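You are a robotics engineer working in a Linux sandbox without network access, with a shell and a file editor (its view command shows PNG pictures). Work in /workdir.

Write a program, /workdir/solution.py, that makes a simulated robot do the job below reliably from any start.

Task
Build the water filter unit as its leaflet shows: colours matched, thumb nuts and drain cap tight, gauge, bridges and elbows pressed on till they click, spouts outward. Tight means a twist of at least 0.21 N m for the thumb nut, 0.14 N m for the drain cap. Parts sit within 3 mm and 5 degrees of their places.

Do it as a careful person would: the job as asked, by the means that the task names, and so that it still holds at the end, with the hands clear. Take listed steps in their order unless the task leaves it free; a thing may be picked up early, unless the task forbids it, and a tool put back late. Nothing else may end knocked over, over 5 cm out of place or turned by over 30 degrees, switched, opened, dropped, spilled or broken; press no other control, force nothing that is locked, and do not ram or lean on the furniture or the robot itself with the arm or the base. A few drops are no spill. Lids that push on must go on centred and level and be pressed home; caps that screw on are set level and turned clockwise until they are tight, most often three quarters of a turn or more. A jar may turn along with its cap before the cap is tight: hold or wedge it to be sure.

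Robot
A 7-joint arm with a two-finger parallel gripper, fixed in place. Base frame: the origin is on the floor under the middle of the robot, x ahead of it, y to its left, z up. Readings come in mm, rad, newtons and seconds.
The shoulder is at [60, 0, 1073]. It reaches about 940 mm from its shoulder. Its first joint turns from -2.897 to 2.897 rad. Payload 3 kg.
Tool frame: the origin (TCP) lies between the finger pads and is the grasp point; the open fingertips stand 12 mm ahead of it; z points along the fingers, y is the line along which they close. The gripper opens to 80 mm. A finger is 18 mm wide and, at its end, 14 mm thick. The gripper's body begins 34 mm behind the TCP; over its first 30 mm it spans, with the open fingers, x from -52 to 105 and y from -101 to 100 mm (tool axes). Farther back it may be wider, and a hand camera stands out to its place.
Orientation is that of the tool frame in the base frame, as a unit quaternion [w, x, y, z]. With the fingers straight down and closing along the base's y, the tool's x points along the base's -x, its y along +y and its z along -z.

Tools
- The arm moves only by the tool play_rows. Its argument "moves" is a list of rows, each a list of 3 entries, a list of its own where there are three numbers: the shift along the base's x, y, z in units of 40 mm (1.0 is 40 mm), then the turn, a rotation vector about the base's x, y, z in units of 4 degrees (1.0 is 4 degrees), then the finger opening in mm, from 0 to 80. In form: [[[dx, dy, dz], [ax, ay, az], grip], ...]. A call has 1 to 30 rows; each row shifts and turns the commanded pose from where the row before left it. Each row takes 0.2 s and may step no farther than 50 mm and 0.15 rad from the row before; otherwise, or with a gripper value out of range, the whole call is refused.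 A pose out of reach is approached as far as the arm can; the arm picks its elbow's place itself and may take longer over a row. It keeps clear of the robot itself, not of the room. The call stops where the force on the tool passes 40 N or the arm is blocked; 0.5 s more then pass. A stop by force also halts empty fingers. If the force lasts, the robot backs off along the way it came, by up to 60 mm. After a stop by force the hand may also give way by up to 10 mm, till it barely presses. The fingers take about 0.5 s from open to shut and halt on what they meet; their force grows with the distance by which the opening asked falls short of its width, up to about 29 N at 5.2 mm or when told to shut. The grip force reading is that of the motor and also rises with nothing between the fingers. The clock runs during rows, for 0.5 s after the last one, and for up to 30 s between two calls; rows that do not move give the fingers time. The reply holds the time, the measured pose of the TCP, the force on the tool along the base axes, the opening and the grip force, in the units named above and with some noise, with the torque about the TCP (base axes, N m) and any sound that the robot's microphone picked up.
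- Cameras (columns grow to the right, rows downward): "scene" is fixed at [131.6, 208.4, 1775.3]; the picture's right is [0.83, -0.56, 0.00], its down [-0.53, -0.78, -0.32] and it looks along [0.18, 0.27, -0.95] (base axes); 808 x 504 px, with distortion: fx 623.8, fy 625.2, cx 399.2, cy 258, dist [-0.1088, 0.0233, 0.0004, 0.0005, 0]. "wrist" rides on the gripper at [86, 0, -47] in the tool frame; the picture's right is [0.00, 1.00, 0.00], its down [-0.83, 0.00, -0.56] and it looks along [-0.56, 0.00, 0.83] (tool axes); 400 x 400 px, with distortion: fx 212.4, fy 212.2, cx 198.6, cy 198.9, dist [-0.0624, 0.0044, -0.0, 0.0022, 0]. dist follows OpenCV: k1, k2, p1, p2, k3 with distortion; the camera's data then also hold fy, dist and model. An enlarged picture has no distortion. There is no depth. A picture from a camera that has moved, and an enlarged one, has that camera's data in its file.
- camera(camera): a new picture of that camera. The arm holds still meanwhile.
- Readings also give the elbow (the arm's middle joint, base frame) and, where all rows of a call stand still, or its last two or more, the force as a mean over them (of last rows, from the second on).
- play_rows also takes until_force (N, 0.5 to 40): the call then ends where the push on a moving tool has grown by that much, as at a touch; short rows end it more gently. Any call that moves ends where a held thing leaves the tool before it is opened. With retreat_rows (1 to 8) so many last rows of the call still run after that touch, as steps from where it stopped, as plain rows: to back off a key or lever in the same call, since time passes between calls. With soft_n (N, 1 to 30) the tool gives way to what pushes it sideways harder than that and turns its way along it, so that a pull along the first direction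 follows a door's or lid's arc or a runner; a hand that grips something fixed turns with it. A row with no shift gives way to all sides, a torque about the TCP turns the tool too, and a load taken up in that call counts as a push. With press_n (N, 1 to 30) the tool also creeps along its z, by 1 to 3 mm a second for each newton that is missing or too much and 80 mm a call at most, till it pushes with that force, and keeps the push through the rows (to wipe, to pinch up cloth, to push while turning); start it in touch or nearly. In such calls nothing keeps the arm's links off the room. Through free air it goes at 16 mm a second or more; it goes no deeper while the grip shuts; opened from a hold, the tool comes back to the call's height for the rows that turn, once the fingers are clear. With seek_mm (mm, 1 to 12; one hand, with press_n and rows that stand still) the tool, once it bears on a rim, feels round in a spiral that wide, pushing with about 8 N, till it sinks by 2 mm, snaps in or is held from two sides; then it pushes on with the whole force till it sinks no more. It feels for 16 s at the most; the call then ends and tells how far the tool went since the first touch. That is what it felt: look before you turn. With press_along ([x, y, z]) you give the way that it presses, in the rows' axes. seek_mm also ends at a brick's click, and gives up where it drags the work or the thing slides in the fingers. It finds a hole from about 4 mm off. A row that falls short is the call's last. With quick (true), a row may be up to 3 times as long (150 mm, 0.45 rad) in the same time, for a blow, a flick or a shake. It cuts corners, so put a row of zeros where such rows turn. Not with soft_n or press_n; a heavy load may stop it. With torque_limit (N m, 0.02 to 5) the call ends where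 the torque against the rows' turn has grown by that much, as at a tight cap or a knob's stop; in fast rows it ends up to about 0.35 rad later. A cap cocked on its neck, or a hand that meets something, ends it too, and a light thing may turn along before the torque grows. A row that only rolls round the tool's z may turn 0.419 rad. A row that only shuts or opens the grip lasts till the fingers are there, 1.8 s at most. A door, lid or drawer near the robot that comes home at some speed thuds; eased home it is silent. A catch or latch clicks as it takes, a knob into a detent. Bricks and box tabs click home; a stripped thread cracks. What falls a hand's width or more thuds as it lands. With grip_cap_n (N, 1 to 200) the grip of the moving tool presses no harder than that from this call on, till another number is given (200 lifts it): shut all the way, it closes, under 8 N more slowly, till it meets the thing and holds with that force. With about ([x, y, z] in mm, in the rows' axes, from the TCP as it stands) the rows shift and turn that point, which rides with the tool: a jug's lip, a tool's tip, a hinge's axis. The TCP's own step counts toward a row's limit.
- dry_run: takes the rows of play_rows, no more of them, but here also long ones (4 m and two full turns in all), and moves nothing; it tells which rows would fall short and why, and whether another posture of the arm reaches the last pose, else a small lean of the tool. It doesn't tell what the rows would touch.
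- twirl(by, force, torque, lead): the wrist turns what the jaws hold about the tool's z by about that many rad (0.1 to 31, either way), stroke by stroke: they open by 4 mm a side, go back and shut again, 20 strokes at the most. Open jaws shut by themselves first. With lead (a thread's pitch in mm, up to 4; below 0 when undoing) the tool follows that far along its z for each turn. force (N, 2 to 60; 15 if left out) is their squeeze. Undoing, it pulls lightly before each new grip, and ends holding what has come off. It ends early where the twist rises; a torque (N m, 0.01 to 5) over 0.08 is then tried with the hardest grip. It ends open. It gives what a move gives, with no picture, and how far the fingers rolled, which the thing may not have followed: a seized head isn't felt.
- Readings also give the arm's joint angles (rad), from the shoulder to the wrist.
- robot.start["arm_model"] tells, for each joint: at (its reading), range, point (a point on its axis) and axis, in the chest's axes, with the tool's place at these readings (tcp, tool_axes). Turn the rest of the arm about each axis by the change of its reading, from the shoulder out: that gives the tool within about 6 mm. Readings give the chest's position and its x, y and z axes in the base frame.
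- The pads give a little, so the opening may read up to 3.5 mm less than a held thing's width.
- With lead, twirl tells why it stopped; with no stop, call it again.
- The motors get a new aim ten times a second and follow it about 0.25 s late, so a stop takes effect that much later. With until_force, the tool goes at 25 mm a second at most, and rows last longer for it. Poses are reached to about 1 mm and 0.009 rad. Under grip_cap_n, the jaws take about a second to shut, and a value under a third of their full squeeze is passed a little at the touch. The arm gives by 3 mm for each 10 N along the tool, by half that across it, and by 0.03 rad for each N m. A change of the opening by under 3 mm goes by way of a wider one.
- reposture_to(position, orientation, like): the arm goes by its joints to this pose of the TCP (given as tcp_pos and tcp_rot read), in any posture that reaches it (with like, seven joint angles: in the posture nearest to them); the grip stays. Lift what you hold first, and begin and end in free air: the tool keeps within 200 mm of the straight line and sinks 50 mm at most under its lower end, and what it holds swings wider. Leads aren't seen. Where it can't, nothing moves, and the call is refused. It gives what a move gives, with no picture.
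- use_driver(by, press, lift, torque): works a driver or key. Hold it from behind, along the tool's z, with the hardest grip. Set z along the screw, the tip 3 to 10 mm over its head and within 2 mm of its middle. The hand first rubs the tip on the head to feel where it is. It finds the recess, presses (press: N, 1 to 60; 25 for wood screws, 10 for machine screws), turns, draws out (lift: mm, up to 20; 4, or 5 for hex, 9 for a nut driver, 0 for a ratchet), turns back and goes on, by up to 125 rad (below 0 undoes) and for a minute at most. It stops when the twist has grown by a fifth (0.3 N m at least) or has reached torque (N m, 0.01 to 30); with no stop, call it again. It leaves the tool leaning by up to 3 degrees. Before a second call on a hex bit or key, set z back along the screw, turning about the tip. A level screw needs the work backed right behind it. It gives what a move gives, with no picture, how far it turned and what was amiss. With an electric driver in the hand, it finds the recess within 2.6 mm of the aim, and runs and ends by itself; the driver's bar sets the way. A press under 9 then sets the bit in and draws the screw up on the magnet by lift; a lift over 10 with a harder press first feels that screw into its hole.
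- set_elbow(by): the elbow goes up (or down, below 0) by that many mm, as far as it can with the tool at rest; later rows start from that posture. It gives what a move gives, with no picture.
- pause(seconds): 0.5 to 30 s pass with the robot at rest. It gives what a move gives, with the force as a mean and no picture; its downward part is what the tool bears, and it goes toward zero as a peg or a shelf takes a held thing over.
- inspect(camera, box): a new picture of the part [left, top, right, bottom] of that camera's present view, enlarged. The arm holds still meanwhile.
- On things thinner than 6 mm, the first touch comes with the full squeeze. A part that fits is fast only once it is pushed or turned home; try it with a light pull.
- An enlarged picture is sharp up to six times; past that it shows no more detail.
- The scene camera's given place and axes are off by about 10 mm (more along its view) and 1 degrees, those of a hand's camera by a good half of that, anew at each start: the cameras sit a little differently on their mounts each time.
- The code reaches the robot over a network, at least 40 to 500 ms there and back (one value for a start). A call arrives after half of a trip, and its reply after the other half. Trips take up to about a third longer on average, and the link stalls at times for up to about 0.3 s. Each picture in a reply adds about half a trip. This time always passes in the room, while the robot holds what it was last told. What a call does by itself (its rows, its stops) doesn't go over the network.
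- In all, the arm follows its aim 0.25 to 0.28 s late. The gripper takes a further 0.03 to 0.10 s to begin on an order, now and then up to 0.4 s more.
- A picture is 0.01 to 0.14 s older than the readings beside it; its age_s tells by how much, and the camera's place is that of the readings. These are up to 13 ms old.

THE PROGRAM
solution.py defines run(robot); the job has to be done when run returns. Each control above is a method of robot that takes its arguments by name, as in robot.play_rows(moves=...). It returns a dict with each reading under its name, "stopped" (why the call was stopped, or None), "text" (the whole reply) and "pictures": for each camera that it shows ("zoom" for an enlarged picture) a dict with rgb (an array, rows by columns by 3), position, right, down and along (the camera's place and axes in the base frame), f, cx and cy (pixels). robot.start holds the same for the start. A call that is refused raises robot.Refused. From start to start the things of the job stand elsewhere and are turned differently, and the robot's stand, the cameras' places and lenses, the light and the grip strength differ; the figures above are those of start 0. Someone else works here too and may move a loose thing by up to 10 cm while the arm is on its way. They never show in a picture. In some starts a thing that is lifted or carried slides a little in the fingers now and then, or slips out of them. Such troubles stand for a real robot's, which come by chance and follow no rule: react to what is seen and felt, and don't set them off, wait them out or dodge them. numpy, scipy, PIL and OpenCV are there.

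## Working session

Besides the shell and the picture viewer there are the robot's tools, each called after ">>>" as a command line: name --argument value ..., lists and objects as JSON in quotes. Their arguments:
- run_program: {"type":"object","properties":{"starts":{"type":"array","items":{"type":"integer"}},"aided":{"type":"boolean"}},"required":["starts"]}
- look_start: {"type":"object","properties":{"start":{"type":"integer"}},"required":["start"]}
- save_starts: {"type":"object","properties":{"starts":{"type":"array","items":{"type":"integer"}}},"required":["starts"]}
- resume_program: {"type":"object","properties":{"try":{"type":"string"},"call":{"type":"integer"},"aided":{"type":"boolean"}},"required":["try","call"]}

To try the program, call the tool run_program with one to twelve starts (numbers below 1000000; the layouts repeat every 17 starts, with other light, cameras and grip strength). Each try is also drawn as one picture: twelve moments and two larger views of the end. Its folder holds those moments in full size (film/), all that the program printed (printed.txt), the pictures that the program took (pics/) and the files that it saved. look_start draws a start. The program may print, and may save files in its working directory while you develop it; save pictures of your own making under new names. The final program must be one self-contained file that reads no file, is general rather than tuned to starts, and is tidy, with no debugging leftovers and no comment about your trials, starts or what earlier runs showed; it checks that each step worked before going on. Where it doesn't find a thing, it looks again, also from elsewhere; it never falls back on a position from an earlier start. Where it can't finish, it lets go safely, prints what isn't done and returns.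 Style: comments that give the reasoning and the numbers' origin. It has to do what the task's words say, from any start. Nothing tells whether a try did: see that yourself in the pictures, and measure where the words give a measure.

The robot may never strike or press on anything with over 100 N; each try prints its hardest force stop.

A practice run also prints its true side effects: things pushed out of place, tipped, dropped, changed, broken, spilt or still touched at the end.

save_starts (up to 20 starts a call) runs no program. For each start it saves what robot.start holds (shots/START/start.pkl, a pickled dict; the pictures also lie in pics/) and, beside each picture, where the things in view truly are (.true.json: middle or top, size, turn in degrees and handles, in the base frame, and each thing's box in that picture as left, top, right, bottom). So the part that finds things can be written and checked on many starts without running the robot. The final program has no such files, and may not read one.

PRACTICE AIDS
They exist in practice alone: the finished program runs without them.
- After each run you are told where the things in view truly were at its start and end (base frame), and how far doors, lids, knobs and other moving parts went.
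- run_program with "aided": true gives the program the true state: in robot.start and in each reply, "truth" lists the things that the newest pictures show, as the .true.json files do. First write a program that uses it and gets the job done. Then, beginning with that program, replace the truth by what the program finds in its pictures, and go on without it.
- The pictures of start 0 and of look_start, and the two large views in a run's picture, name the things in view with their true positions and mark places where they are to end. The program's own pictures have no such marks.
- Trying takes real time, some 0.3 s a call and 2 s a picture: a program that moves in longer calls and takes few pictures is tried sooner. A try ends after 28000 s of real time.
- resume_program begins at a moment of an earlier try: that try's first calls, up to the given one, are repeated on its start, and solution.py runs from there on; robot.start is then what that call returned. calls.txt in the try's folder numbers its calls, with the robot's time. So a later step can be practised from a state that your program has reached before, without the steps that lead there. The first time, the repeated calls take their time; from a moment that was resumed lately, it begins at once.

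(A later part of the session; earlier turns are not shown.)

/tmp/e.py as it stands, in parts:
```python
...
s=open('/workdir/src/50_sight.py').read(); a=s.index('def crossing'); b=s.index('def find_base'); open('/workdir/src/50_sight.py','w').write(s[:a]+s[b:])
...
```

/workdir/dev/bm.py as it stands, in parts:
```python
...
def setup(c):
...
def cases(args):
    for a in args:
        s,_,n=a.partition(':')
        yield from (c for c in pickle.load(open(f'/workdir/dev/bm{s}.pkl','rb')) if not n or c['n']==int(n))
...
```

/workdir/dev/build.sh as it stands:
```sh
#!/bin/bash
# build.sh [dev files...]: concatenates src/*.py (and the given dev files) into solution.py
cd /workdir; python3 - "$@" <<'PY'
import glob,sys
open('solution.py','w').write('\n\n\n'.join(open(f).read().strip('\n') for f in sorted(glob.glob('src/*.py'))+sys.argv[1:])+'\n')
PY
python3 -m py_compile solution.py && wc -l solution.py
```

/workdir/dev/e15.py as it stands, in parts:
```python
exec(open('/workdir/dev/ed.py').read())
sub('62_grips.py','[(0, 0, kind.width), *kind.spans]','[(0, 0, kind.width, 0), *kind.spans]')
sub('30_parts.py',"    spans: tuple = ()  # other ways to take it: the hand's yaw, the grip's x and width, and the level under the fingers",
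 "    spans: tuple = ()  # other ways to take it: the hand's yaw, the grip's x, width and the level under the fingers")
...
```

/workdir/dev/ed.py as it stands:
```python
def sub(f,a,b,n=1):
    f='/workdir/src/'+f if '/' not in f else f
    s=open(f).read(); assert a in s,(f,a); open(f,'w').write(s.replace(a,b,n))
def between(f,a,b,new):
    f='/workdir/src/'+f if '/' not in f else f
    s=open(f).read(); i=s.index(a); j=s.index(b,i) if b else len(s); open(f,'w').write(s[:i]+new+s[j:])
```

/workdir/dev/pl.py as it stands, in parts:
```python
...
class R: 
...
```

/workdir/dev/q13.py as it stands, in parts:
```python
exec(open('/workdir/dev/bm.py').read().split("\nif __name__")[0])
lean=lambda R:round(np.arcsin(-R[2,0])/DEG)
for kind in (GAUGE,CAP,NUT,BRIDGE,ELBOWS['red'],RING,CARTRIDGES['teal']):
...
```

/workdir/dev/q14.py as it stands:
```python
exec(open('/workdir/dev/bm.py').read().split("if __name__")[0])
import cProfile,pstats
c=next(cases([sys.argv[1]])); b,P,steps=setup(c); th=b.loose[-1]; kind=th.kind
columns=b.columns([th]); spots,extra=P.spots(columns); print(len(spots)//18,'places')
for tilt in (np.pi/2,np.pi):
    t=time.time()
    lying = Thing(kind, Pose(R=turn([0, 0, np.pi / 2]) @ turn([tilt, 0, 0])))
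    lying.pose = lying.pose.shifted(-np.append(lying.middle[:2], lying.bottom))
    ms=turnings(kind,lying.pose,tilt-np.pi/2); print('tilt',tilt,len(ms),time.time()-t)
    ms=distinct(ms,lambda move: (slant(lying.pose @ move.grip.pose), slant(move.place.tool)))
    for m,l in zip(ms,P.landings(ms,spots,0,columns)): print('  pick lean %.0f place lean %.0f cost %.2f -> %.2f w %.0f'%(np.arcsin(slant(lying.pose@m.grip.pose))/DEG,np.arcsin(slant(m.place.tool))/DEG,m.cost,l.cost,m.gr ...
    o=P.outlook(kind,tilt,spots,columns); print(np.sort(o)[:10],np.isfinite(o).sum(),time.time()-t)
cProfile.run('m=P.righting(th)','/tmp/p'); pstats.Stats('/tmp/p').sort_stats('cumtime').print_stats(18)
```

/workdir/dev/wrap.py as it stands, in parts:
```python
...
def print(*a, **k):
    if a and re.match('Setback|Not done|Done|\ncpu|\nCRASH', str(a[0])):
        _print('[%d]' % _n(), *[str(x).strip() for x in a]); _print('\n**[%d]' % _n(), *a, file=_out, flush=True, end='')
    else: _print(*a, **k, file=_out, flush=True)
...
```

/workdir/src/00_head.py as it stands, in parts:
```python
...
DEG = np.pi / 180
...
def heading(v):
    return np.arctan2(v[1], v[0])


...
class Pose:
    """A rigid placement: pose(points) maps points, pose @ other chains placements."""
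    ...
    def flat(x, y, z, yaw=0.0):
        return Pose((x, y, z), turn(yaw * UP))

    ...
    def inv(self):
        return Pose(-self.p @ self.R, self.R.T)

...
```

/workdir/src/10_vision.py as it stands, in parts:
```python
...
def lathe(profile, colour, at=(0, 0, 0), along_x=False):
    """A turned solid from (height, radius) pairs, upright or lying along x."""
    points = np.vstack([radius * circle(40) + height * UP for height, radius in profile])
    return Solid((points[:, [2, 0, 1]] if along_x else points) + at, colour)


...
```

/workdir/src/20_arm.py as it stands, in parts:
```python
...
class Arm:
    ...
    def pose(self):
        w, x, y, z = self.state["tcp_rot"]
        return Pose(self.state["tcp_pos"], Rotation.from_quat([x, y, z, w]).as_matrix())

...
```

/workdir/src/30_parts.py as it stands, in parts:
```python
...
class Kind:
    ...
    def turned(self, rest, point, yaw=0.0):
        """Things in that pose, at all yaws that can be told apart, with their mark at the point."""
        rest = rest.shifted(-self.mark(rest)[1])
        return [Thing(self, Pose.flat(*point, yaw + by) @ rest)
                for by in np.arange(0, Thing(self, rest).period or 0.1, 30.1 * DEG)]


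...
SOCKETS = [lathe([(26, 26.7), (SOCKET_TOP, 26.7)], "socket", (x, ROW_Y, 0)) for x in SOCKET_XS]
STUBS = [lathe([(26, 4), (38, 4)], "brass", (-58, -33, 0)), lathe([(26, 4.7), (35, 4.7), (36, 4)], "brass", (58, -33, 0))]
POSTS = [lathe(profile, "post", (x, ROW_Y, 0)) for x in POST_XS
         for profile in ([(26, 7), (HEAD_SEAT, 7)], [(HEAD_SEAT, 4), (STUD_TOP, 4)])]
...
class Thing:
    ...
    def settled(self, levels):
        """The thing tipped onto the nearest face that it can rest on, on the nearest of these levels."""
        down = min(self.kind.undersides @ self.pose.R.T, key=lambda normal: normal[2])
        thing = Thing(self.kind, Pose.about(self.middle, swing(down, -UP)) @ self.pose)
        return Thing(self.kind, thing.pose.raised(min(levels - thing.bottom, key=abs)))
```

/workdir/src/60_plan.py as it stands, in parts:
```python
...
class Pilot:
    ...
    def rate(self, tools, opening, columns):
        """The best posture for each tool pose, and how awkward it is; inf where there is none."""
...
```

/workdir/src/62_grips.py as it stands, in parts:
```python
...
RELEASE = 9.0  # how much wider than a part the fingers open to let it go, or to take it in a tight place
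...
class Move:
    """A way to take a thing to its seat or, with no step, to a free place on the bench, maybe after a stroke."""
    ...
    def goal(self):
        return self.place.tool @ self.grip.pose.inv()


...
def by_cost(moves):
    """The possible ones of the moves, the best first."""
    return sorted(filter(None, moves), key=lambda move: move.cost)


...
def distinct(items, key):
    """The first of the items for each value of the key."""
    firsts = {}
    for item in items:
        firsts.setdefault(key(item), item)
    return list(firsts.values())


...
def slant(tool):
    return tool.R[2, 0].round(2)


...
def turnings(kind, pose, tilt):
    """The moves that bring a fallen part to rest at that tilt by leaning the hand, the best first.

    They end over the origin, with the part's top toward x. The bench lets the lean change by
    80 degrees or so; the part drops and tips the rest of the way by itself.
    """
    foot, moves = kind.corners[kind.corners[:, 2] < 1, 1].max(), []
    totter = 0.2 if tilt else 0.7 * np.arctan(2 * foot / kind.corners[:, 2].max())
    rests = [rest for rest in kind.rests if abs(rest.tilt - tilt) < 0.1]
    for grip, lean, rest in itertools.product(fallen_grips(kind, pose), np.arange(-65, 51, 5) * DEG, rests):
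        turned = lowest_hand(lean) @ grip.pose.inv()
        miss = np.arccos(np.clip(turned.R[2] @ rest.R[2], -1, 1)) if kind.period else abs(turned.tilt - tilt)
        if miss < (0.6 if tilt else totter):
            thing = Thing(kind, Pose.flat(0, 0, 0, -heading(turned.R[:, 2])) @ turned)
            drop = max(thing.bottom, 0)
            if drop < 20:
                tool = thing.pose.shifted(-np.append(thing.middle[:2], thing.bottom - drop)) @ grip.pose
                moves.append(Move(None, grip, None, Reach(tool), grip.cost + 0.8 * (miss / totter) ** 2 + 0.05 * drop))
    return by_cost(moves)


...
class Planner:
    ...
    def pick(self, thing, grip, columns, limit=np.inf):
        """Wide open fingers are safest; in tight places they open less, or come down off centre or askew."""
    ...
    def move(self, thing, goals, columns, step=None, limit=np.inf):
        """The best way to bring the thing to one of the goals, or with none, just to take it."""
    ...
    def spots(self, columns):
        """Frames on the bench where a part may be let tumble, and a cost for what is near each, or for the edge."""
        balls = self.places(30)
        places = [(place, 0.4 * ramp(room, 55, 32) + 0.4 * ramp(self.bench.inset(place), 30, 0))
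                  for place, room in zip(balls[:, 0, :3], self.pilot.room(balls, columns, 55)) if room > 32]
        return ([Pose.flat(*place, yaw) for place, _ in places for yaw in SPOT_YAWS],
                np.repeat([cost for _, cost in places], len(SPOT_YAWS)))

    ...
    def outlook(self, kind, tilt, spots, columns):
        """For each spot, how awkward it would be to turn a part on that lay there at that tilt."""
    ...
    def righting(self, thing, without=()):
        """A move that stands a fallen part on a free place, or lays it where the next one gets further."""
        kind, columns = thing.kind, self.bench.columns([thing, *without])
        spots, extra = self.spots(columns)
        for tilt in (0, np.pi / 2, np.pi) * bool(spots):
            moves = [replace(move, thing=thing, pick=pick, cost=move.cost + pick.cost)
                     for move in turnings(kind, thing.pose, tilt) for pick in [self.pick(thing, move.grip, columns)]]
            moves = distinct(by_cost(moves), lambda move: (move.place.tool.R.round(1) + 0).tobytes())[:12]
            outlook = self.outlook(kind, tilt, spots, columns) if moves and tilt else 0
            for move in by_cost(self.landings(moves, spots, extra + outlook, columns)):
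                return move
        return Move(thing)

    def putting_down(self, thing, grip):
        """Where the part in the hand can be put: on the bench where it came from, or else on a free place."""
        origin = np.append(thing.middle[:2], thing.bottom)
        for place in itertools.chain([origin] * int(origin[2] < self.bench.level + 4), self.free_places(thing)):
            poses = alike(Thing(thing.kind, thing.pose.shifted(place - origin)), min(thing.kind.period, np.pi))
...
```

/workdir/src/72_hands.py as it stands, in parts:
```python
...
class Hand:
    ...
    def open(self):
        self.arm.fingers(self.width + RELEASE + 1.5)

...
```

```bash
cd /workdir; export OMP_NUM_THREADS=1; python3 - <<'E'
exec(open('/workdir/dev/ed.py').read())
sub('30_parts.py','''"brass", (-58, -33, 0)), lathe([(26, 4.7)''','''"brass", (-58, -33, 0)),
         lathe([(26, 4.7)''')
sub('/workdir/dev/q14.py','split("if __name__")','split("\\nif __name__")')
E
python3 dev/q14.py 0:0 | cut -c1-150
```

```text
54 places
tilt 1.5707963267948966 95 0.06058835983276367
  pick lean -25 place lean 55 cost 0.24 -> 1.02 w 49
  pick lean -25 place lean 60 cost 0.44 -> 1.22 w 49
  pick lean -20 place lean 55 cost 0.45 -> 1.17 w 49
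  pick lean -25 place lean 50 cost 0.46 -> 0.72 w 49
  pick lean 50 place lean -30 cost 0.47 -> 1.09 w 49
  pick lean -20 place lean 60 cost 0.51 -> 1.29 w 49
  pick lean 45 place lean -30 cost 0.56 -> 1.13 w 49
  pick lean 45 place lean -35 cost 0.64 -> 1.42 w 49
  pick lean 50 place lean -35 cost 0.68 -> 1.45 w 49
  pick lean 50 place lean -25 cost 0.70 -> 0.77 w 49
  pick lean -20 place lean 66 cost 0.71 -> 1.49 w 49
  pick lean -25 place lean 66 cost 0.74 -> 1.52 w 49
  pick lean -20 place lean 50 cost 0.77 -> 0.99 w 49
  pick lean -25 place lean 45 cost 0.79 -> 0.80 w 49
  pick lean 40 place lean -35 cost 0.82 -> 1.60 w 49
  pick lean 40 place lean -30 cost 0.85 -> 1.34 w 49
  pick lean 45 place lean -25 cost 0.89 -> 0.93 w 49
  pick lean -10 place lean 66 cost 0.98 -> 1.75 w 49
  pick lean -10 place lean 60 cost 0.99 -> 1.77 w 49
  pick lean 45 place lean -40 cost 1.02 -> 1.80 w 49
  pick lean 50 place lean -20 cost 1.03 -> 1.03 w 49
  pick lean 40 place lean -40 cost 1.09 -> 1.87 w 49
  pick lean 50 place lean -40 cost 1.17 -> 1.94 w 49
  pick lean 30 place lean -40 cost 1.56 -> 2.34 w 49
[0.73 0.97 1.06 1.07 1.09 1.21 1.22 1.22 1.24 1.28] 113 9.882729768753052
tilt 3.141592653589793 146 0.06785964965820312
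  pick lean -30 place lean 55 cost 1.12 -> 1.89 w 49
  pick lean -30 place lean 50 cost 1.20 -> 1.98 w 49
  pick lean -25 place lean 60 cost 1.22 -> 2.00 w 49
  pick lean 50 place lean -30 cost 1.31 -> 2.09 w 49
  pick lean -25 place lean 55 cost 1.32 -> 2.10 w 49
  pick lean -30 place lean 60 cost 1.37 -> 2.15 w 49
  pick lean 50 place lean -35 cost 1.38 -> 2.16 w 49
  pick lean -20 place lean 60 cost 1.59 -> 2.37 w 49
  pick lean 50 place lean -25 cost 1.68 -> 2.21 w 49
  pick lean 45 place lean -35 cost 1.72 -> 2.50 w 49
  pick lean -25 place lean 50 cost 1.75 -> 2.52 w 49
  pick lean -30 place lean 45 cost 1.77 -> 2.23 w 49
  pick lean 45 place lean -30 cost 1.97 -> 2.75 w 49
  pick lean -20 place lean 55 cost 2.02 -> 2.80 w 49
  pick lean 40 place lean -35 cost 2.44 -> 3.22 w 49
  pick lean -25 place lean 45 cost 2.65 -> 3.11 w 49
  pick lean 45 place lean -25 cost 2.66 -> 3.18 w 49
  pick lean 50 place lean -20 cost 2.75 -> 2.80 w 49
  pick lean -20 place lean 50 cost 2.75 -> 3.53 w 49
  pick lean -30 place lean 40 cost 2.77 -> 2.88 w 49
  pick lean 40 place lean -30 cost 3.00 -> 3.77 w 49
  pick lean -10 place lean 60 cost 3.32 -> 4.10 w 49
  pick lean -20 place lean 45 cost 3.97 -> 4.43 w 49
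  pick lean -25 place lean 40 cost 3.98 -> 4.10 w 49
  pick lean 40 place lean -25 cost 4.02 -> 4.50 w 49
  pick lean 45 place lean -20 cost 4.03 -> 4.09 w 49
  pick lean -30 place lean 35 cost 4.07 -> 4.07 w 49
  pick lean 50 place lean -15 cost 4.12 -> 4.12 w 49
  pick lean -10 place lean 55 cost 4.37 -> 5.15 w 49
  pick lean 30 place lean -35 cost 4.78 -> 5.56 w 49
  pick lean -20 place lean 40 cost 5.62 -> 5.73 w 49
  pick lean -25 place lean 35 cost 5.62 -> 5.63 w 49
  pick lean 40 place lean -20 cost 5.65 -> 5.72 w 49
  pick lean 45 place lean -15 cost 5.67 -> 5.67 w 49
  pick lean -10 place lean 50 cost 5.73 -> 6.51 w 49
  pick lean -30 place lean 30 cost 5.74 -> 5.75 w 49
  pick lean 50 place lean -10 cost 5.77 -> 5.79 w 49
  pick lean 30 place lean -30 cost 5.95 -> 6.73 w 49
  pick lean 0 place lean 60 cost 6.33 -> 7.10 w 49
[1.59 1.63 1.66 1.68 1.75 1.89 1.93 2.   2.01 2.01] 166 14.640535593032837
Tue Dec 22 13:23:52 2026    /tmp/p

         3762506 function calls (3758285 primitive calls) in 21.001 seconds

   Ordered by: cumulative time
   List reduced from 243 to 18 due to restriction <18>

   ncalls  tottime  percall  cumtime  percall filename:lineno(function)
        1    0.000    0.000   21.003   21.003 {built-in method builtins.exec}
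        1    0.000    0.000   21.003   21.003 <string>:1(<module>)
        1    0.006    0.006   21.002   21.002 /workdir/src/62_grips.py:367(righting)
      958    0.056    0.000   17.644    0.018 /workdir/src/60_plan.py:82(rate)
     2037    0.191    0.000   16.735    0.008 /workdir/src/60_plan.py:64(room)
      918    0.026    0.000   16.673    0.018 /workdir/src/60_plan.py:67(hand_strain)
        2    0.013    0.007   16.299    8.150 /workdir/src/62_grips.py:352(outlook)
9529/6250    0.009    0.000   15.539    0.002 {built-in method builtins.sorted}
       13    0.000    0.000   15.535    1.195 /workdir/src/62_grips.py:64(by_cost)
       81    0.074    0.001   15.532    0.192 /workdir/src/62_grips.py:342(landings)
     2037   14.693    0.007   15.531    0.008 /workdir/src/40_room.py:28(gaps)
      942    0.049    0.000   15.135    0.016 /workdir/src/62_grips.py:219(reach)
   332335    0.689    0.000    1.880    0.000 /workdir/src/00_head.py:66(__matmul__)
     1958    0.058    0.000    1.061    0.001 /workdir/src/62_grips.py:237(pick)
     2037    0.173    0.000    1.014    0.000 /workdir/src/40_room.py:59(gaps)
   343198    0.837    0.000    0.904    0.000 /workdir/src/00_head.py:63(__call__)
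    42199    0.900    0.000    0.900    0.000 {method 'reduce' of 'numpy.ufunc' objects}
    10772    0.021    0.000    0.748    0.000 /workdir/src/62_grips.py:230(recalled)
```

```bash
cd /workdir; export OMP_NUM_THREADS=1; cat > dev/q15.py <<'E'
exec(open('/workdir/dev/bm.py').read().split("\nif __name__")[0])
c=next(cases([sys.argv[1]])); b,P,steps=setup(c); th=b.loose[-1]; kind=th.kind; Bi=b.base.pose.inv()
m=P.righting(th); b.loose.remove(th); th=Thing(kind,m.goal); print(th.pose.tilt/DEG); th=th.settled(np.array([b.level])); b.loose.append(th); print(Bi(th.middle),th.pose.tilt/DEG)
columns=b.columns([th]); spots,extra=P.spots(columns)
tilt=np.pi/2
moves = [replace(move, thing=th, pick=pick, cost=move.cost + pick.cost) for move in turnings(kind, th.pose, tilt) for pick in [P.pick(th, move.grip, columns)]]
moves = distinct(by_cost(moves), lambda move: (move.place.tool.R.round(1) + 0).tobytes()); print(len(moves))
o=P.outlook(kind,tilt,spots,columns)
print(sorted({round((Bi@s).yaw/DEG) for s,c in zip(spots,o) if c<9}))
for m in moves:
    tools=[s@m.goal@m.grip.pose for s in spots]; c=P.pilot.rate(tools,m.grip.width+RELEASE,columns)[1]
    print('%.0f %.0f c%.1f'%(np.arcsin(slant(m.pick.tool))/DEG,np.arcsin(slant(m.place.tool))/DEG,m.cost),np.isfinite(c).sum(),np.isfinite(c+o).sum(),sorted({round((Bi@s).yaw/DEG) for s,k in zip(spots,c) if k<9}))
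E
python3 dev/q15.py 0:0 | cut -c1-190
```

```text
174.99999993968694
[-240.   60.   15.] 180.0
2
[-172, -152, -132, -112, -92, -72, -52, -32, -12, 8, 28, 48, 68, 88, 108, 128, 148, 168]
-10 60 c4.2 8 0 [8, 28, 48, 68]
-10 55 c5.3 7 0 [28, 48, 68]
```

```bash
cd /workdir; export OMP_NUM_THREADS=1; cat > dev/e16.py <<'E'
exec(open('/workdir/dev/ed.py').read())
sub('62_grips.py','''            thing = Thing(kind, Pose.flat(0, 0, 0, -heading(turned.R[:, 2])) @ turned)
''','''            yaw = turned.yaw - np.pi / 2 if kind.period and tilt > 3 else heading(turned.R[:, 2])
            thing = Thing(kind, Pose.flat(0, 0, 0, -yaw) @ turned)
''')
sub('62_grips.py','''    They end over the origin, with the part's top toward x. The bench lets the lean change by
''','''    They end over the origin, as if the part had fallen toward x. The bench lets the lean change by
''')
sub('62_grips.py','''                return move
        return Move(thing)

    def putting_down''','''                return move
            # If it lies well and only lacks a place to land, it waits till the bench is emptier.
            if moves and moves[0].cost < 3:
                break
        return Move(thing)

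    def putting_down''')
E
python3 dev/e16.py; S=($(grep STUCK dev/bm_v7.txt | awk '{print $2}')); (python3 dev/bm.py ${S[@]:0:21} > dev/a.txt 2>&1 &) ; timeout 560 python3 dev/bm.py ${S[@]:21} > dev/b.txt 2>&1; cat dev/a.txt dev/b.txt
```

```text
OK    0:0 brid(74,89,15)t180 f0 39s t3.0 t8.9 t2.7 t2.2
STUCK 0:1 brid(-56,99,15)t180 f0 31s t3.8
STUCK 2:5 gaug(204,166,14)t180 f0 12s t6.6
OK    2:6 cap(3,77,9)t180 f1 13s t11.1 t1.7 t1.3
STUCK 4:1 cart(157,76,22)t90 f0 9s a0.3
STUCK 4:13 ring(-114,-3,29)t0 f8 2s
STUCK 4:15 head(21,-122,21)t90 f10 0s
STUCK 6:7 cart(48,107,22)t90 f5 2s
OK    6:12 head(-40,-85,21)t90 f10 0s a0.6 N1.0
STUCK 8:6 cap(145,136,9)t180 f0 18s t3.8
STUCK 11:2 brid(213,-101,8)t90 f0 1s
STUCK 11:15 nut(124,-24,33)t180 f12 4s
STUCK 13:7 cart(50,125,22)t90 f5 1s
STUCK 13:12 head(-46,-91,21)t90 f10 1s
STUCK 15:1 cart(144,117,22)t90 f0 3s
OK    15:2 nut(231,26,7)t180 f0 6s t6.2 t2.2
OK    15:14 head(-38,-54,47)t90 f10 0s N0.6 N0.6
STUCK 15:15 nut(-28,-52,40)t90 f11 4s
STUCK 16:0 cart(86,119,22)t90 f0 1s
STUCK 1:8 ring(-106,-14,29)t0 f6 2s
STUCK 1:9 ring(-135,-10,29)t0 f7 2s
STUCK 3:6 cart(-37,130,22)t90 f5 1s
STUCK 3:9 ring(-131,5,29)t0 f8 2s
STUCK 3:17 elbo(83,82,8)t90 f16 3s
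STUCK 3:18 elbo(-105,-27,41)t180 f17 2s
STUCK 5:16 head(-56,-115,21)t90 f10 0s
OK    7:0 nut(135,130,7)t180 f0 50s a2.5 a0.4 a0.3 R0.5 a0.0 t3.4 t7.3 t3.2
OK    7:8 cart(286,147,22)t90 f0 6s t2.4 t0.9
OK    7:12 cart(255,163,22)t90 f3 7s t2.9 t1.0
STUCK 7:14 cart(41,95,22)t90 f5 1s
STUCK 9:2 nut(153,92,7)t180 f0 31s a0.9 R1.6 a0.0 t3.1
OK    9:5 gaug(-3,-14,44)t90 f0 3s N0.3 t2.7
OK    9:14 ring(98,-80,13)t90 f9 6s a0.0 a0.5 N1.4 t0.9
OK    9:15 head(28,-89,21)t90 f10 1s a0.0 a0.1 N0.9 N0.0
OK    10:3 cart(-262,117,22)t90 f0 7s t4.7 t1.9
OK    10:5 brid(-327,3,15)t180 f0 23s t2.2 t9.1 t2.7 t1.8
OK    10:7 gaug(191,-87,14)t180 f0 9s t8.7 t1.9
OK    10:17 head(-24,-106,21)t90 f10 1s a0.2 a0.5 N0.9 N0.1
STUCK 12:12 cart(156,148,22)t90 f5 1s
STUCK 12:21 brid(-15,-34,41)t0 f14 1s
OK    14:2 elbo(179,-42,15)t0 f0 3s a0.3 N1.3 t1.0
STUCK 14:13 head(-16,-107,21)t90 f10 0s
```

```bash
cd /workdir; export OMP_NUM_THREADS=1; (python3 dev/fd.py 0 1 2 3 4 5 6 7 8 9 10 11 12 13 14 15 16 > dev/b.txt 2>&1 &) ; timeout 560 python3 dev/pl.py 0 1 2 3 4 5 6 7 8 9 10 11 12 13 14 15 16 > dev/a.txt 2>&1; cat dev/a.txt; echo; cat dev/b.txt
```

```text
0; 16s; brid(20,142)>(180,-104) 0.0+0.0 L10; brid(-74,144)>(-164,-194) 0.3+0.3 L10; nut(92,122)>(-254,60) 0.0+0.0 L20; ring(-222,117)>(59,165) 0.5+0.0 s-0.8; head(-34,-116) 1.0+0.0
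1; 7s; nut(178,158)>(135,-120) 0.1+0.1 L20; nut(228,234)>(-285,-90) 0.2+0.1 L20; head(-73,-112) 1.4+0.0
2; 28s; nut(197,-2)>(-150,-105) 1.1+0.3 SW; cart(66,121)>(-74,-195) 0.0+0.0; nut(214,144)>(-255,-165) 0.9+0.0 L20 s-1.2; cart(252,82)>(-270,-89) 0.0+0.0; cart(-74,-195)>(-74,-195) 0.0+0.0 L20; RAKE gauge(227,234)>(227,159) c1.6 L35 slant15; cap(5,101) 0.5+0.5 s0.4
3; 8s; nut(268,99)>(-60,-195) 0.3+0.2 L20
4; 31s; brid(-86,130)>(-270,-30) 0.2+0.2 L20; cart(229,89)>(-255,-120) 0.0+0.0; nut(293,136)>(-285,45) 1.0+0.2 L20 SW; cart(77,138)>(-330,-75) 0.0+0.0; elbo(163,142)>(-240,105) 1.0+0.0 L20 s-0.4
5; 18s; brid(-16,140)>(-105,-179) 0.9+0.0 L10; nut(61,131)>(194,-194) 0.3+0.0 L10; cart(266,41)>(-285,90) 0.0+0.1 L20; cart(261,103)>(254,-75) 0.2+0.0 L30; cart(-245,188)>(-245,188) 0.0+0.0 L10; RAKE thumb nut(159,100)>(89,125) c1.4 L10 slant0; nut(89,125)>(119,-179) 0.4+0.0 L10; head(-29,-106) 0.8+0.0 SW
6; 9s; cart(198,118)>(-135,-210) 0.0+0.0; elbo(187,47)>(240,180) 0.8+0.2 L20 s0.8
7; 33s; nut(99,113)>(-285,-15) 0.7+0.0 s-0.8; elbo(202,12)>(-195,-90) 0.6+0.0 L10 s0.4; cart(278,117)>(-270,45) 0.0+0.0; nut(178,126)>(255,30) 0.8+0.0 L10; elbo(201,76)>(270,90) 0.2+0.2 L20; cart(-29,119)>(225,120) 0.0+0.0; cart(-242,152)>(-315,-105) 0.0+0.0; cart(-270,45)>(90,135) 0.0+0.0; cart(225,120)>(225,120) 0.0+0.0; RAKE seal ring(-136,125)>(-209,145) c0.3 L0 slant0
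8; 33s; cart(186,165)>(269,-90) 0.1+0.0 L20; cart(240,59)>(45,-194) 0.0+0.0; nut(148,96)>(-89,-194) 1.1+0.0 L10 s-1.2; cart(269,-90)>(-284,-14) 0.0+0.0; elbo(212,-8)>(269,-90) 0.3+0.0; cart(-237,-139)>(-237,-139) 0.0+0.0 L20; RAKE drain cap(255,162)>(150,163) c1.4 L35 slant15; cap(150,163)>(225,-45) 0.6+0.2 L20 s-0.8
9; 23s; cart(242,-17)>(60,-209) 0.0+0.0; cart(36,136)>(-254,-134) 0.1+0.0; nut(102,95)>(-59,-179) 0.6+0.1 s-0.4; cart(60,-209)>(60,-209) 0.0+0.0 L30; RAKE thumb nut(211,150)>(139,169) c1.1 L30 slant0; nut(139,169)>(239,-29) 0.5+0.3 L30 s-0.4
10; 36s; cart(219,252)>(-120,-195) 0.8+0.0 L40 s-0.8; cart(45,127)>(-254,105) 0.0+0.0; elbo(102,98)>(-300,-30) 0.6+0.0 L10; cart(-254,105)>(-210,150) 0.0+0.0; cart(-200,45)>(-90,150) 0.0+0.0 L20; brid(-310,54)>(-300,30) 0.0+0.3; cap(194,180)>(-284,75) 1.5+0.1 L10 s-1.2 SW; head(-39,-107) 1.2+0.0; nut(215,7) 1.3+0.0 s0.4 SW
11; 7s; cap(-96,162)>(-135,-180) 0.3+0.0 L30 s0.4; cart(131,108)>(45,-195) 0.0+0.0; brid(49,121)>(210,-90) 0.3+0.1
12; 16s; cap(96,132)>(-285,-14) 1.0+0.0 L10; nut(-60,126)>(0,-210) 0.9+0.0 L20 s0.8; elbo(28,120)>(134,-180) 0.1+0.0; cart(-200,108)>(-254,-89) 0.0+0.0; brid(-298,102)>(-254,120) 0.0+0.0; cap(-285,-14)>(225,-179) 0.3+0.1 L10; ring(-108,101)>(-134,-194) 1.0+0.1 L20; head(-15,-109) 1.0+0.0
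13; 5s; cap(228,92)>(-195,-165) 0.8+0.0 L20; ring(-32,104)>(-30,-210) 0.2+0.0 L10 s0.4
14; 9s; cap(6,117)>(195,-120) 0.6+0.0 L10; nut(137,108)>(-255,15) 0.7+0.0 L20; elbo(229,-16)>(30,-180) 0.0+0.3 L20
15; 9s; nut(248,43)>(254,-75) 0.1+0.0 L30; cart(160,125)>(-194,-89) 0.1+0.0 L10; nut(215,-17)>(-285,-45) 0.0+0.0; elbo(245,96)>(194,-59) 0.6+0.4 L30 s0.4
16; 10s; cart(79,108)>(-45,-195) 0.1+0.0; cap(37,-184)>(269,-90) 0.2+0.0 L10; cart(-209,95)>(-209,95) 0.0+0.0; RAKE seal ring(-56,102)>(15,82) c0.8 L0 slant0; ring(15,82)>(-239,-75) 0.4+0.0 L10 s0.4; ring(-263,186) 0.8+0.0 L20 SW

0; 13s; bridge 0.86[-74,145]; red elbow 0.91[103,-203]; blue elbow 0.89[171,-210]
1; 13s; bridge 0.89[-2,-164]; red elbow 0.92[93,-173]; blue elbow 0.86[196,-105]
2; 15s; red elbow 0.94[191,-186]; blue elbow 0.87[4,-179]
3; 13s; bridge 0.92[125,-204]; red elbow 0.92[3,-215]; blue elbow 0.90[200,-19]
4; 13s; bridge 0.86[-183,-182]; red elbow 0.93[220,-127]; blue elbow 0.82[163,143]
5; 13s; bridge 0.92[49,-204]; red elbow 0.97[220,-36]; blue elbow 0.91[149,-224]
6; 15s; bridge 0.79[-42,-172]; seal ring 0.68(2.1,0°); red elbow 0.92[200,-75]; blue elbow 0.88[187,45]
7; 14s; bridge 0.78[-236,-162]; red elbow 0.85[201,12]; blue elbow 0.83[201,76]
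8; 13s; blue elbow 0.85[116,-196]
9; 13s; bridge 0.92[254,-150]; red elbow 0.88[-40,-224]; blue elbow 0.89[254,-86]
10; 14s; red elbow 0.89(4.5,3°); blue elbow 0.84[187,-188]
11; 13s; bridge 0.82[-73,-180]; red elbow 0.93[192,-222]; blue elbow 0.91[225,-29]
12; 13s; bridge 0.92[180,-133]; red elbow 0.90[181,-231]; blue elbow 0.86[28,121]
13; 14s; red elbow 0.93[191,-175]; blue elbow 0.90[266,-109]
14; 14s; black cartridge 0.68(0.6,0°); seal ring |0.60[255,-56]; blue elbow 0.82[228,-17]
15; 12s; bridge 0.92[283,-208]; red elbow 0.91[218,-212]; blue elbow 0.88[245,94]
16; 12s; bridge 0.91[91,-196]; red elbow 0.92[145,-188]; blue elbow 0.85[278,5]
```

```bash
cd /workdir; export OMP_NUM_THREADS=1; cat dev/wrap.py dev/ev.sh dev/x_drop.py; timeout 300 python3 dev/fp.py 033_start23 2>&1 | tail -25; df -h /workdir | tail -1; ls runs | tail -30
```

```text
# ======== development wrapper (never part of the final file)
import pickle as _pickle, traceback as _tb, time as _time, sys as _sys, os as _os, glob as _glob
np.set_printoptions(precision=2, suppress=True, linewidth=170)
DEV = {'cl': [], 'calls': [], 'fits': [], 'marks': []}
_KN = {k.name: k for k in KINDS + [BASE]}
_print, _out = print, open('dev.txt', 'w')
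def print(*a, **k):
    if a and re.match('Setback|Not done|Done|\ncpu|\nCRASH', str(a[0])):
        _print('[%d]' % _n(), *[str(x).strip() for x in a]); _print('\n**[%d]' % _n(), *a, file=_out, flush=True, end='')
    else: _print(*a, **k, file=_out, flush=True)
def _v(a, n=1): return '(' + ','.join('%.*f' % (n, x) for x in a) + ')'
def _n(): return len(DEV['calls']) - 1
class _Spy:
    def __init__(s, robot):
        s._r = robot; s.start = robot.start; s.Refused = robot.Refused
        s._log('start', {}, robot.start)
    def _log(s, name, kw, r):
        r = dict(r)
        if r.get('pictures'):
            r['pictures'] = {k: {**p, 'rgb': cv2.imencode('.png', np.ascontiguousarray(p['rgb']))[1]} for k, p in r['pictures'].items()}
        f = _sys._getframe(2); where = []
        while f and len(where) < 9:
            where.append(f.f_code.co_name); f = f.f_back
        DEV['calls'].append((name, kw, r, where))
    def __getattr__(s, name):
        def f(**kw):
            try: r = getattr(s._r, name)(**kw)
            except s.Refused as e:
                print('   REFUSED', name, str(e)[:200]); DEV['calls'].append((name, kw, {'refused': str(e)}, [])); raise
            s._log(name, kw, r)
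            notes = [l for l in r['text'].split('\n') if re.search('heard|leant|blocked|left the|slid', l) and 'as far along' not in l and l != 'heard: snap']
            if 'seek_mm' in kw: print(' SEEK', end='')
            if r.get('stopped') and not re.search('as much as was asked|amount asked|it sank and bears', r['stopped']): notes.append(r['stopped'])
            if notes: print(' !![%d %s]' % (_n(), name[:6]), *[n[:110] for n in dict.fromkeys(notes)], end='')
            return r
        return f
_fit0 = fit
def fit(views, solids, paints, pose_of, start, prior, *a, **k):
    x, share = _fit0(views, solids, paints, pose_of, start, prior, *a, **k)
    names = []; f = _sys._getframe(1)
    while f and len(names) < 4: names.append(f.f_code.co_name); f = f.f_back
    who = 'hold' if 'check_hold' in names else 'exam' if 'examine' in names else names[0]
    if len(views) <= 3 and 'find' not in names:
        hid = a[1] if len(a) > 1 else ()
        try: P, N, C = outline(views[0], placed(solids, pose_of(x)) + views[0].near(np.vstack([s.points for s in placed(solids, pose_of(x))]), list(hid) + views[0].hiders, 20), paints); uv = views[0].project(P)
        except Exception: uv = np.zeros((0, 2))
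        tag = {'refined': 'pin', 'check_base': 'base', 'verify': 'ver'}.get(who, who)
        if tag == 'hold': DEV['hold'].append((_n(), tag, x, share, uv))
        elif 'closest' in names: DEV['cl'].append((_n(), tag, x, share, uv))
        elif tag != 'exam':
            DEV['fits'].append((_n(), tag, x, share, uv))
            print(' %s%s%.2f' % (tag, _v(x if tag == 'ver' else list(x[:2]) + [a for a in x[-1:] / DEG if abs(a) > .25]), share), end='')
    return x, share
def _truth(thing, T):
    mid = thing.middle
    t = min(T, key=lambda t: np.linalg.norm(t['centre'] - mid) + 99 * (thing.kind.name.split()[-1] not in t['name']))
    return t, t['centre'] - mid
_T = lambda t: (t.kind.name, t.pose.p, t.pose.R)
_check_hold = Hand.check_hold
def _check_hold2(h):
    DEV['hold'] = []; before = h.held.pose; was = _T(h.held); _check_hold(h)
    DEV.setdefault('holds', []).append((_n(), was, [_T(t) for t in h.bench.things()], 'check_hold'))
    if DEV['hold']:
        r = max(DEV['hold'], key=lambda r: r[3] - .012 * abs(r[2][1])); DEV['fits'].append(r); x = r[2]
        print(' hold%s%.2f%s' % (_v([x[0], x[1]] + [a for a in x[2:] / DEG if a]), r[3], '*APPLIED' * bool(np.abs(before.p - h.held.pose.p).max() > .5)), end='')
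    else: print(' hold-skip', end='')
    T = DEV['calls'][-1][2].get('truth')
    if T:
        t, d = _truth(h.carried, T)
        if 40 > np.linalg.norm(d) and (np.linalg.norm(d) > 2.2 or abs(t['tilt'] - h.carried.pose.tilt / DEG) > 1.5): print(' TRUE%s t%s' % (_v(d), t['tilt']), end='')
Hand.check_hold = _check_hold2
_close_look = Scout.close_look
def _close_look2(s, thing):
    DEV['cl'] = []; found, share = _close_look(s, thing); DEV['fits'].append(max(DEV['cl'], key=lambda r: r[3]))
    print(' pin%s%.2f' % (_v(list((found.middle - thing.middle)[:2]) + [a for a in [rotvec(found.pose.R @ thing.pose.R.T)[2] / DEG] if abs(a) > .25]), share), end=''); return found, share
Scout.close_look = _close_look2
_examine, _posed = Scout.examine, Search.posed
def _posed2(s, *a):
    r = _posed(s, *a); DEV['posed'] = r; DEV['sc'] = s.score(r[0]); DEV['nov'] = s.novelty(r[0]); return r
def _examine2(s, rough):
    n = len(s.bench.loose); _examine(s, rough); Bi = s.bench.base.pose.inv(); T = DEV['calls'][-1][2].get('truth')
    t, m = DEV.pop('posed')
    print('\n  #%d exam %s%s t%.0f ->' % (_n(), rough.kind.name, _v(Bi(rough.middle), 0), rough.pose.tilt / DEG), '%s t%.0f m%.2f sc%.2f new%.2f %s' % (_v(Bi(t.middle), 0), t.pose.tilt / DEG, m, DEV['sc'] or 0, DEV['nov'], 'YES' if len(s.bench.loose) > n else 'no'), end='')
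    if T:
        t, d = _truth(t, T); print(' TRUE%s t%s' % (_v(d), t['tilt']), end='')
Scout.examine, Search.posed = _examine2, _posed2
_stock = Scout.take_stock
def _stock2(s, views, *a):
    m = [k.name for k in KINDS if s.missing(k)]; _stock(s, views, *a); n = [k.name for k in KINDS if s.missing(k)]
    if m or n or len(views) > 3: print('\n#%d survey' % _n(), len(views), m, '->', n, end='')
Scout.take_stock = _stock2
_survey = Scout.survey
def _survey2(s):
    r = _survey(s); DEV['before'] = [(v.rgb, v.given.p, v.given.R, v.pose.p, v.pose.R, v.tool.p, v.tool.R) for v in s.before.free]
    DEV['first'] = [_T(t) for t in s.bench.things()]; return r
Scout.survey = _survey2
def _state(job):
    b, e, p = job.bench, job.scout.eyes, job.planner
    T = lambda t: (t.kind.name, t.pose.p, t.pose.R)
    colours = job.__dict__.get('_colours')
    return dict(base=T(b.base), loose=[T(t) for t in b.loose], fitted=[T(t) for t in b.fitted], area=b.area,
                furniture=(b.furniture.frame.p, b.furniture.frame.R, b.furniture.tops),
                eyes=dict(fix=e.fix, offset=e.offset, gain=e.gain), mount=(e.mount.p, e.mount.R), lens=DEV['lens'], start=DEV['start'],
                steps=[[(s.kind.name, s.seat.p, s.seat.R, s.mouth, s.host.name) for s in g] for g in job.steps], time=job.arm.state['time_s'], call=_n(), q=job.arm.q)
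def _restore(job, D):
    b, e = job.bench, job.scout.eyes
    T = lambda t: Thing(_KN[t[0]], Pose(t[1], t[2]))
    b.base, b.loose, b.fitted, b.area = T(D['base']), [T(t) for t in D['loose']], [T(t) for t in D['fitted']], D['area']
    b.furniture = Relief(Pose(*D['furniture'][:2]), D['furniture'][2])
    for sock, c in zip(SOCKETS, ('orange', 'black', 'teal', 'green')): sock.colour = c
    e.__dict__.update(D['eyes']); e.mount = Pose(*D['mount'])
    L = _pickle.load(open('/workdir/dev/resume_before.pkl', 'rb')); views = []
    for rgb, gp, gR, p, R, tp, tR in L['before']:
        v = View({**DEV['lens'], 'rgb': rgb}); v.given, v.pose, v.tool = Pose(gp, gR), Pose(p, R), Pose(tp, tR)
        v.hiders = placed(finger_solids(80), v.tool, hide=True); v.balance(e.gain); views.append(v)
    job.scout.before = Search(views, [T(t) for t in L['first']], b.level); DEV['before'], DEV['first'] = L['before'], L['first']
    job.steps = [[Step(_KN[k], Pose(p, R), m, _KN[h]) for k, p, R, m, h in g] for g in D['steps']]
_advance, _carry, _init = Job.advance, Job.carry_out, Job.__init__
def _advance2(job):
    DEV['marks'].append(_state(job)); _advance(job)
def _carry2(job, m):
    Bi = job.bench.base.pose.inv()
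    if not m.grip: print('\n#%d NUDGE %s%s>%s c%.1f L%d' % (_n(), m.thing.kind.name, _v(Bi(m.thing.middle), 0), _v(Bi(m.stroke.moved.p)[:2], 0), m.cost, 180.5 - m.pick.tool.tilt / DEG), end=''); DEV['move'] = m; return _carry(job, m)
    print('\n#%d %s%s%s c%.1f L%d s%.1f%s' % (_n(), m.thing.kind.name + ' FALLEN' * (not m.thing.stands), _v(Bi(m.thing.pose.p)[:2], 0), '' if m.step else '>' + _v(Bi(m.goal.p)[:2], 0), m.cost, 180.5 - m.pick.tool.tilt / DEG, m.pick.q[2], ' SW%s' % _v([m.pick.off.p[1], np.linalg.norm(rotvec(m.pick.off.R)) / DEG], 0) * bool(m.pick.off.p[1] or m.pick.off.R[0, 0] < .999) + ' ROLL' * bool(abs(m.pick.tool.R[2, 1]) > .1)), end='')
    if m.stroke: k = m.stroke; print(' RAKE %s%s>%s c%.1f L%d slant%d' % (k.thing.kind.name, _v(Bi(k.thing.pose.p)[:2], 0), _v(Bi(k.moved.p)[:2], 0), k.cost, 180.5 - k.start.tool.tilt / DEG, .5 + (k.start.tool @ k.grip.pose.inv()).tilt / DEG), end='')
    DEV['move'] = m; _carry(job, m)
def _init2(job, robot):
    found = None
    if robot.start['time_s'] > 0:
        files = _glob.glob('/workdir/dev/resume.pkl'); pass
        found = min(_pickle.load(open(files[0], 'rb')), key=lambda D: np.abs(D['q'] - robot.start['joint angles']).max())
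        print('mark', found['call'], np.abs(found['q'] - robot.start['joint angles']).max())
        robot.start = {**robot.start, 'pictures': {'wrist': found['lens']}, 'arm_model': found['start']['arm_model']}
    DEV['lens'] = robot.start['pictures']['wrist']; DEV['start'] = {k: v for k, v in robot.start.items() if k not in ('pictures', 'truth')}
    _init(job, robot); DEV['job'] = job
    if found: _restore(job, found); DEV['survey'] = found['eyes']
Job.advance, Job.carry_out, Job.__init__ = _advance2, _carry2, _init2
_tighten, _let_go = Fitter.tighten, Hand.let_go
def _let_go2(h):
    m = DEV['move']
    if m.step and 'fit' == _sys._getframe(1).f_code.co_name: print(' end%s' % _v(h.bench.base.pose.R.T @ (h.carried.pose.p - _sys._getframe(1).f_locals['seat'].p)), end='')
    return _let_go(h)
Hand.let_go = _let_go2
def _tighten2(f, *a):
    n = _n(); r = _tighten(f, *a)
    print(' T%s%s' % (_v([c[2]['torque'][2] * 100 for c in DEV['calls'][n:] if 'torque' in c[2]], 0), r), end=''); return r
Fitter.tighten = _tighten2
_run = run
def run(robot):
    t0 = _time.process_time()
    try: _run(_Spy(robot))
    except Exception: print('\nCRASH ' + ' < '.join('%s:%d' % (f.name, f.lineno) for f in _tb.extract_tb(_sys.exc_info()[2])[::-1][:6]), repr(_sys.exc_info()[1]))
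    finally:
        DEV.pop('move', 0); job = DEV.pop('job'); e = job.scout.eyes; DEV['survey'] = dict(fix=e.fix, offset=e.offset, gain=e.gain, base=(job.bench.base.pose.p, job.bench.base.pose.R))
        _pickle.dump(DEV['marks'], open('marks.pkl', 'wb'))
        _pickle.dump(DEV, open('log.pkl', 'wb')); import resource; print('\ncpu %.0f s, rss %d, calls %d, pictures %d' % (_time.process_time() - t0, resource.getrusage(0).ru_maxrss // 1024, len(DEV['calls']), sum(bool(c[2].get('pictures')) for c in DEV['calls'])))
#!/bin/bash
# shows only the notable lines of a run's dev.txt
grep -E '\*\*|!!|exam|survey|RAKE|NUDGE|FALLEN|TRUE|APPLIED|SEEK' runs/$1/dev.txt | grep -vE '^\*\*\[[0-9]+\] *$' | cut -c1-${2:-300}
# dev only: lets parts fall on purpose, to practise the recovery
_adv = Job.advance
DROPS = {'todo': None, 'n': 0}
def _adv2(job):
    b, arm = job.bench, job.arm
    rng = DROPS.setdefault('rng', np.random.default_rng(int(abs(DEV['start']['joint angles'][0]) * 1e4) + SEED))
    if DROPS['todo'] is None:
        DROPS['todo'] = ['cartridge'] + list(rng.permutation(['gauge', 'cap', 'bridge', 'nut', 'ring', 'elbow']))[:NDROP - 1]
    trouble = any(not t.stands for t in b.loose) or any(job.scout.missing(k) for k in KINDS)
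    if trouble and DROPS['n'] < 7:
        DROPS['n'] += 1; return _adv(job)
    if trouble: print('\n** GAVE UP', end=''); job.patience = 0; return
    if not DROPS['todo']: print('\n** ALL RIGHTED', end=''); job.patience = 0; return
    DEV['marks'].append(_state(job)); job.patience = PATIENCE; DROPS['n'] = 0
    name = DROPS['todo'].pop(0)
    moves = [job.planner.taking(t) for t in b.loose if t.kind.name.endswith(name)]
    m = cheapest(moves)
    if m.cost > 1: return
    DEV['move'] = m; print('\n** #%d DROPPING' % _n(), m.thing.kind.name, _v(b.base.pose.inv()(m.thing.middle), 0), end='')
    job.hand.take(m)
    tall = name == 'cartridge'; arm.rise(25 if tall else 130); pose = arm.pose
    for _ in range(60):
        spin = pose.R[:, 1] * rng.choice([-1, 1]) * (rng.uniform(18, 25) if tall else rng.uniform(30, 60)) * DEG
        goal = Pose(pose.p, turn(spin) @ pose.R); q, ok = arm.chain.solve(*stacked([goal]), arm.q, drift=True)
        if ok[0] and job.pilot.room(job.pilot.balls(q, 60), b.columns(), 20)[0] > 8:
            if not tall or job.pilot.room(np.insert((goal @ job.hand.held.pose)(m.thing.kind.corners), 3, 0, 1)[None], b.columns(), 9)[0] > 3: arm.follow([goal]); break
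    arm.fingers(arm.width + 30); arm.rise(40); arm.follow([Pose(arm.pose.p, pose.R)]); arm.fingers(0)
    job.scout.unsure.append(m.thing)
    raise Setback('dropped on purpose')
Job.advance = _adv2
SEED, NDROP = 0, 4
24 [39, 42, 46, 50, 53, 57, 61, 64, 68, 72, 75, 79, 84, 87, 91, 94, 98, 101, 105, 108, 112, 115, 119, 122]
head [   1. -115.] 0.72/0.92 [  9. 159.] 0.00/0.17
orange cartridge [ 44. 142.] 0.89/0.83 [-402.  130.] 0.28/0.44 [-408.   62.] 0.16/0.38
black cartridge [-235.   33.] 0.91/0.85 [-145. -513.] 0.71/0.60 [-134.  236.] 0.33/0.39
teal cartridge [198. 118.] 0.88/0.82
green cartridge [-264.  117.] 0.86/0.80
gauge [ 106. -211.] 0.90/0.79 [  44. -459.] 0.48/0.39 [158. 202.] 0.37/0.38
drain cap [ 245. -126.] 0.94/0.94 [-382.   53.] 0.50/0.73 [ 64. 218.] 0.44/0.49
bridge [ -42. -172.] 0.84/0.87 [ -18. -226.] 0.83/0.88 [-221.  -80.] 0.80/0.92 [234. 249.] 0.40/0.37 [244.   7.] 0.36/0.35
thumb nut [257.  18.] 0.88/0.83 [247. 260.] 0.87/0.93 [406. 170.] 0.25/0.38 [403. 215.] 0.24/0.39
seal ring [-57. 132.] 0.91/0.92 [-107.  137.] 0.91/0.93 [-234. -211.] 0.74/0.93 [-352.  -27.] 0.73/0.92 [206. -68.] 0.40/0.71 [-31. 222.] -0.00/0.51
red elbow [200. -68.] 0.92/0.83 [-24. 213.] 0.38/0.56 [-19. 246.] 0.03/0.57
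blue elbow [187.  55.] 0.92/0.91 [129. 195.] 0.26/0.57 [492.  25.] 0.17/0.35
/dev/vda        252G  2.7G   79G   4% /
027_start8
028_start5
028_start8
029_start10
029_start11
029_start12
029_start16
029_start19
029_start22
029_start24
029_start26
029_start6
030_start1
030_start11
030_start13
030_start14
030_start3
030_start6
031_start10
031_start11
031_start15
031_start17
031_start18
031_start20
031_start22
031_start24
031_start26
032_start18
033_start21
033_start23
```

```bash
cd /workdir; cp -r src old/src_v8; dev/build.sh dev/wrap.py
```

```text
2840 solution.py
```

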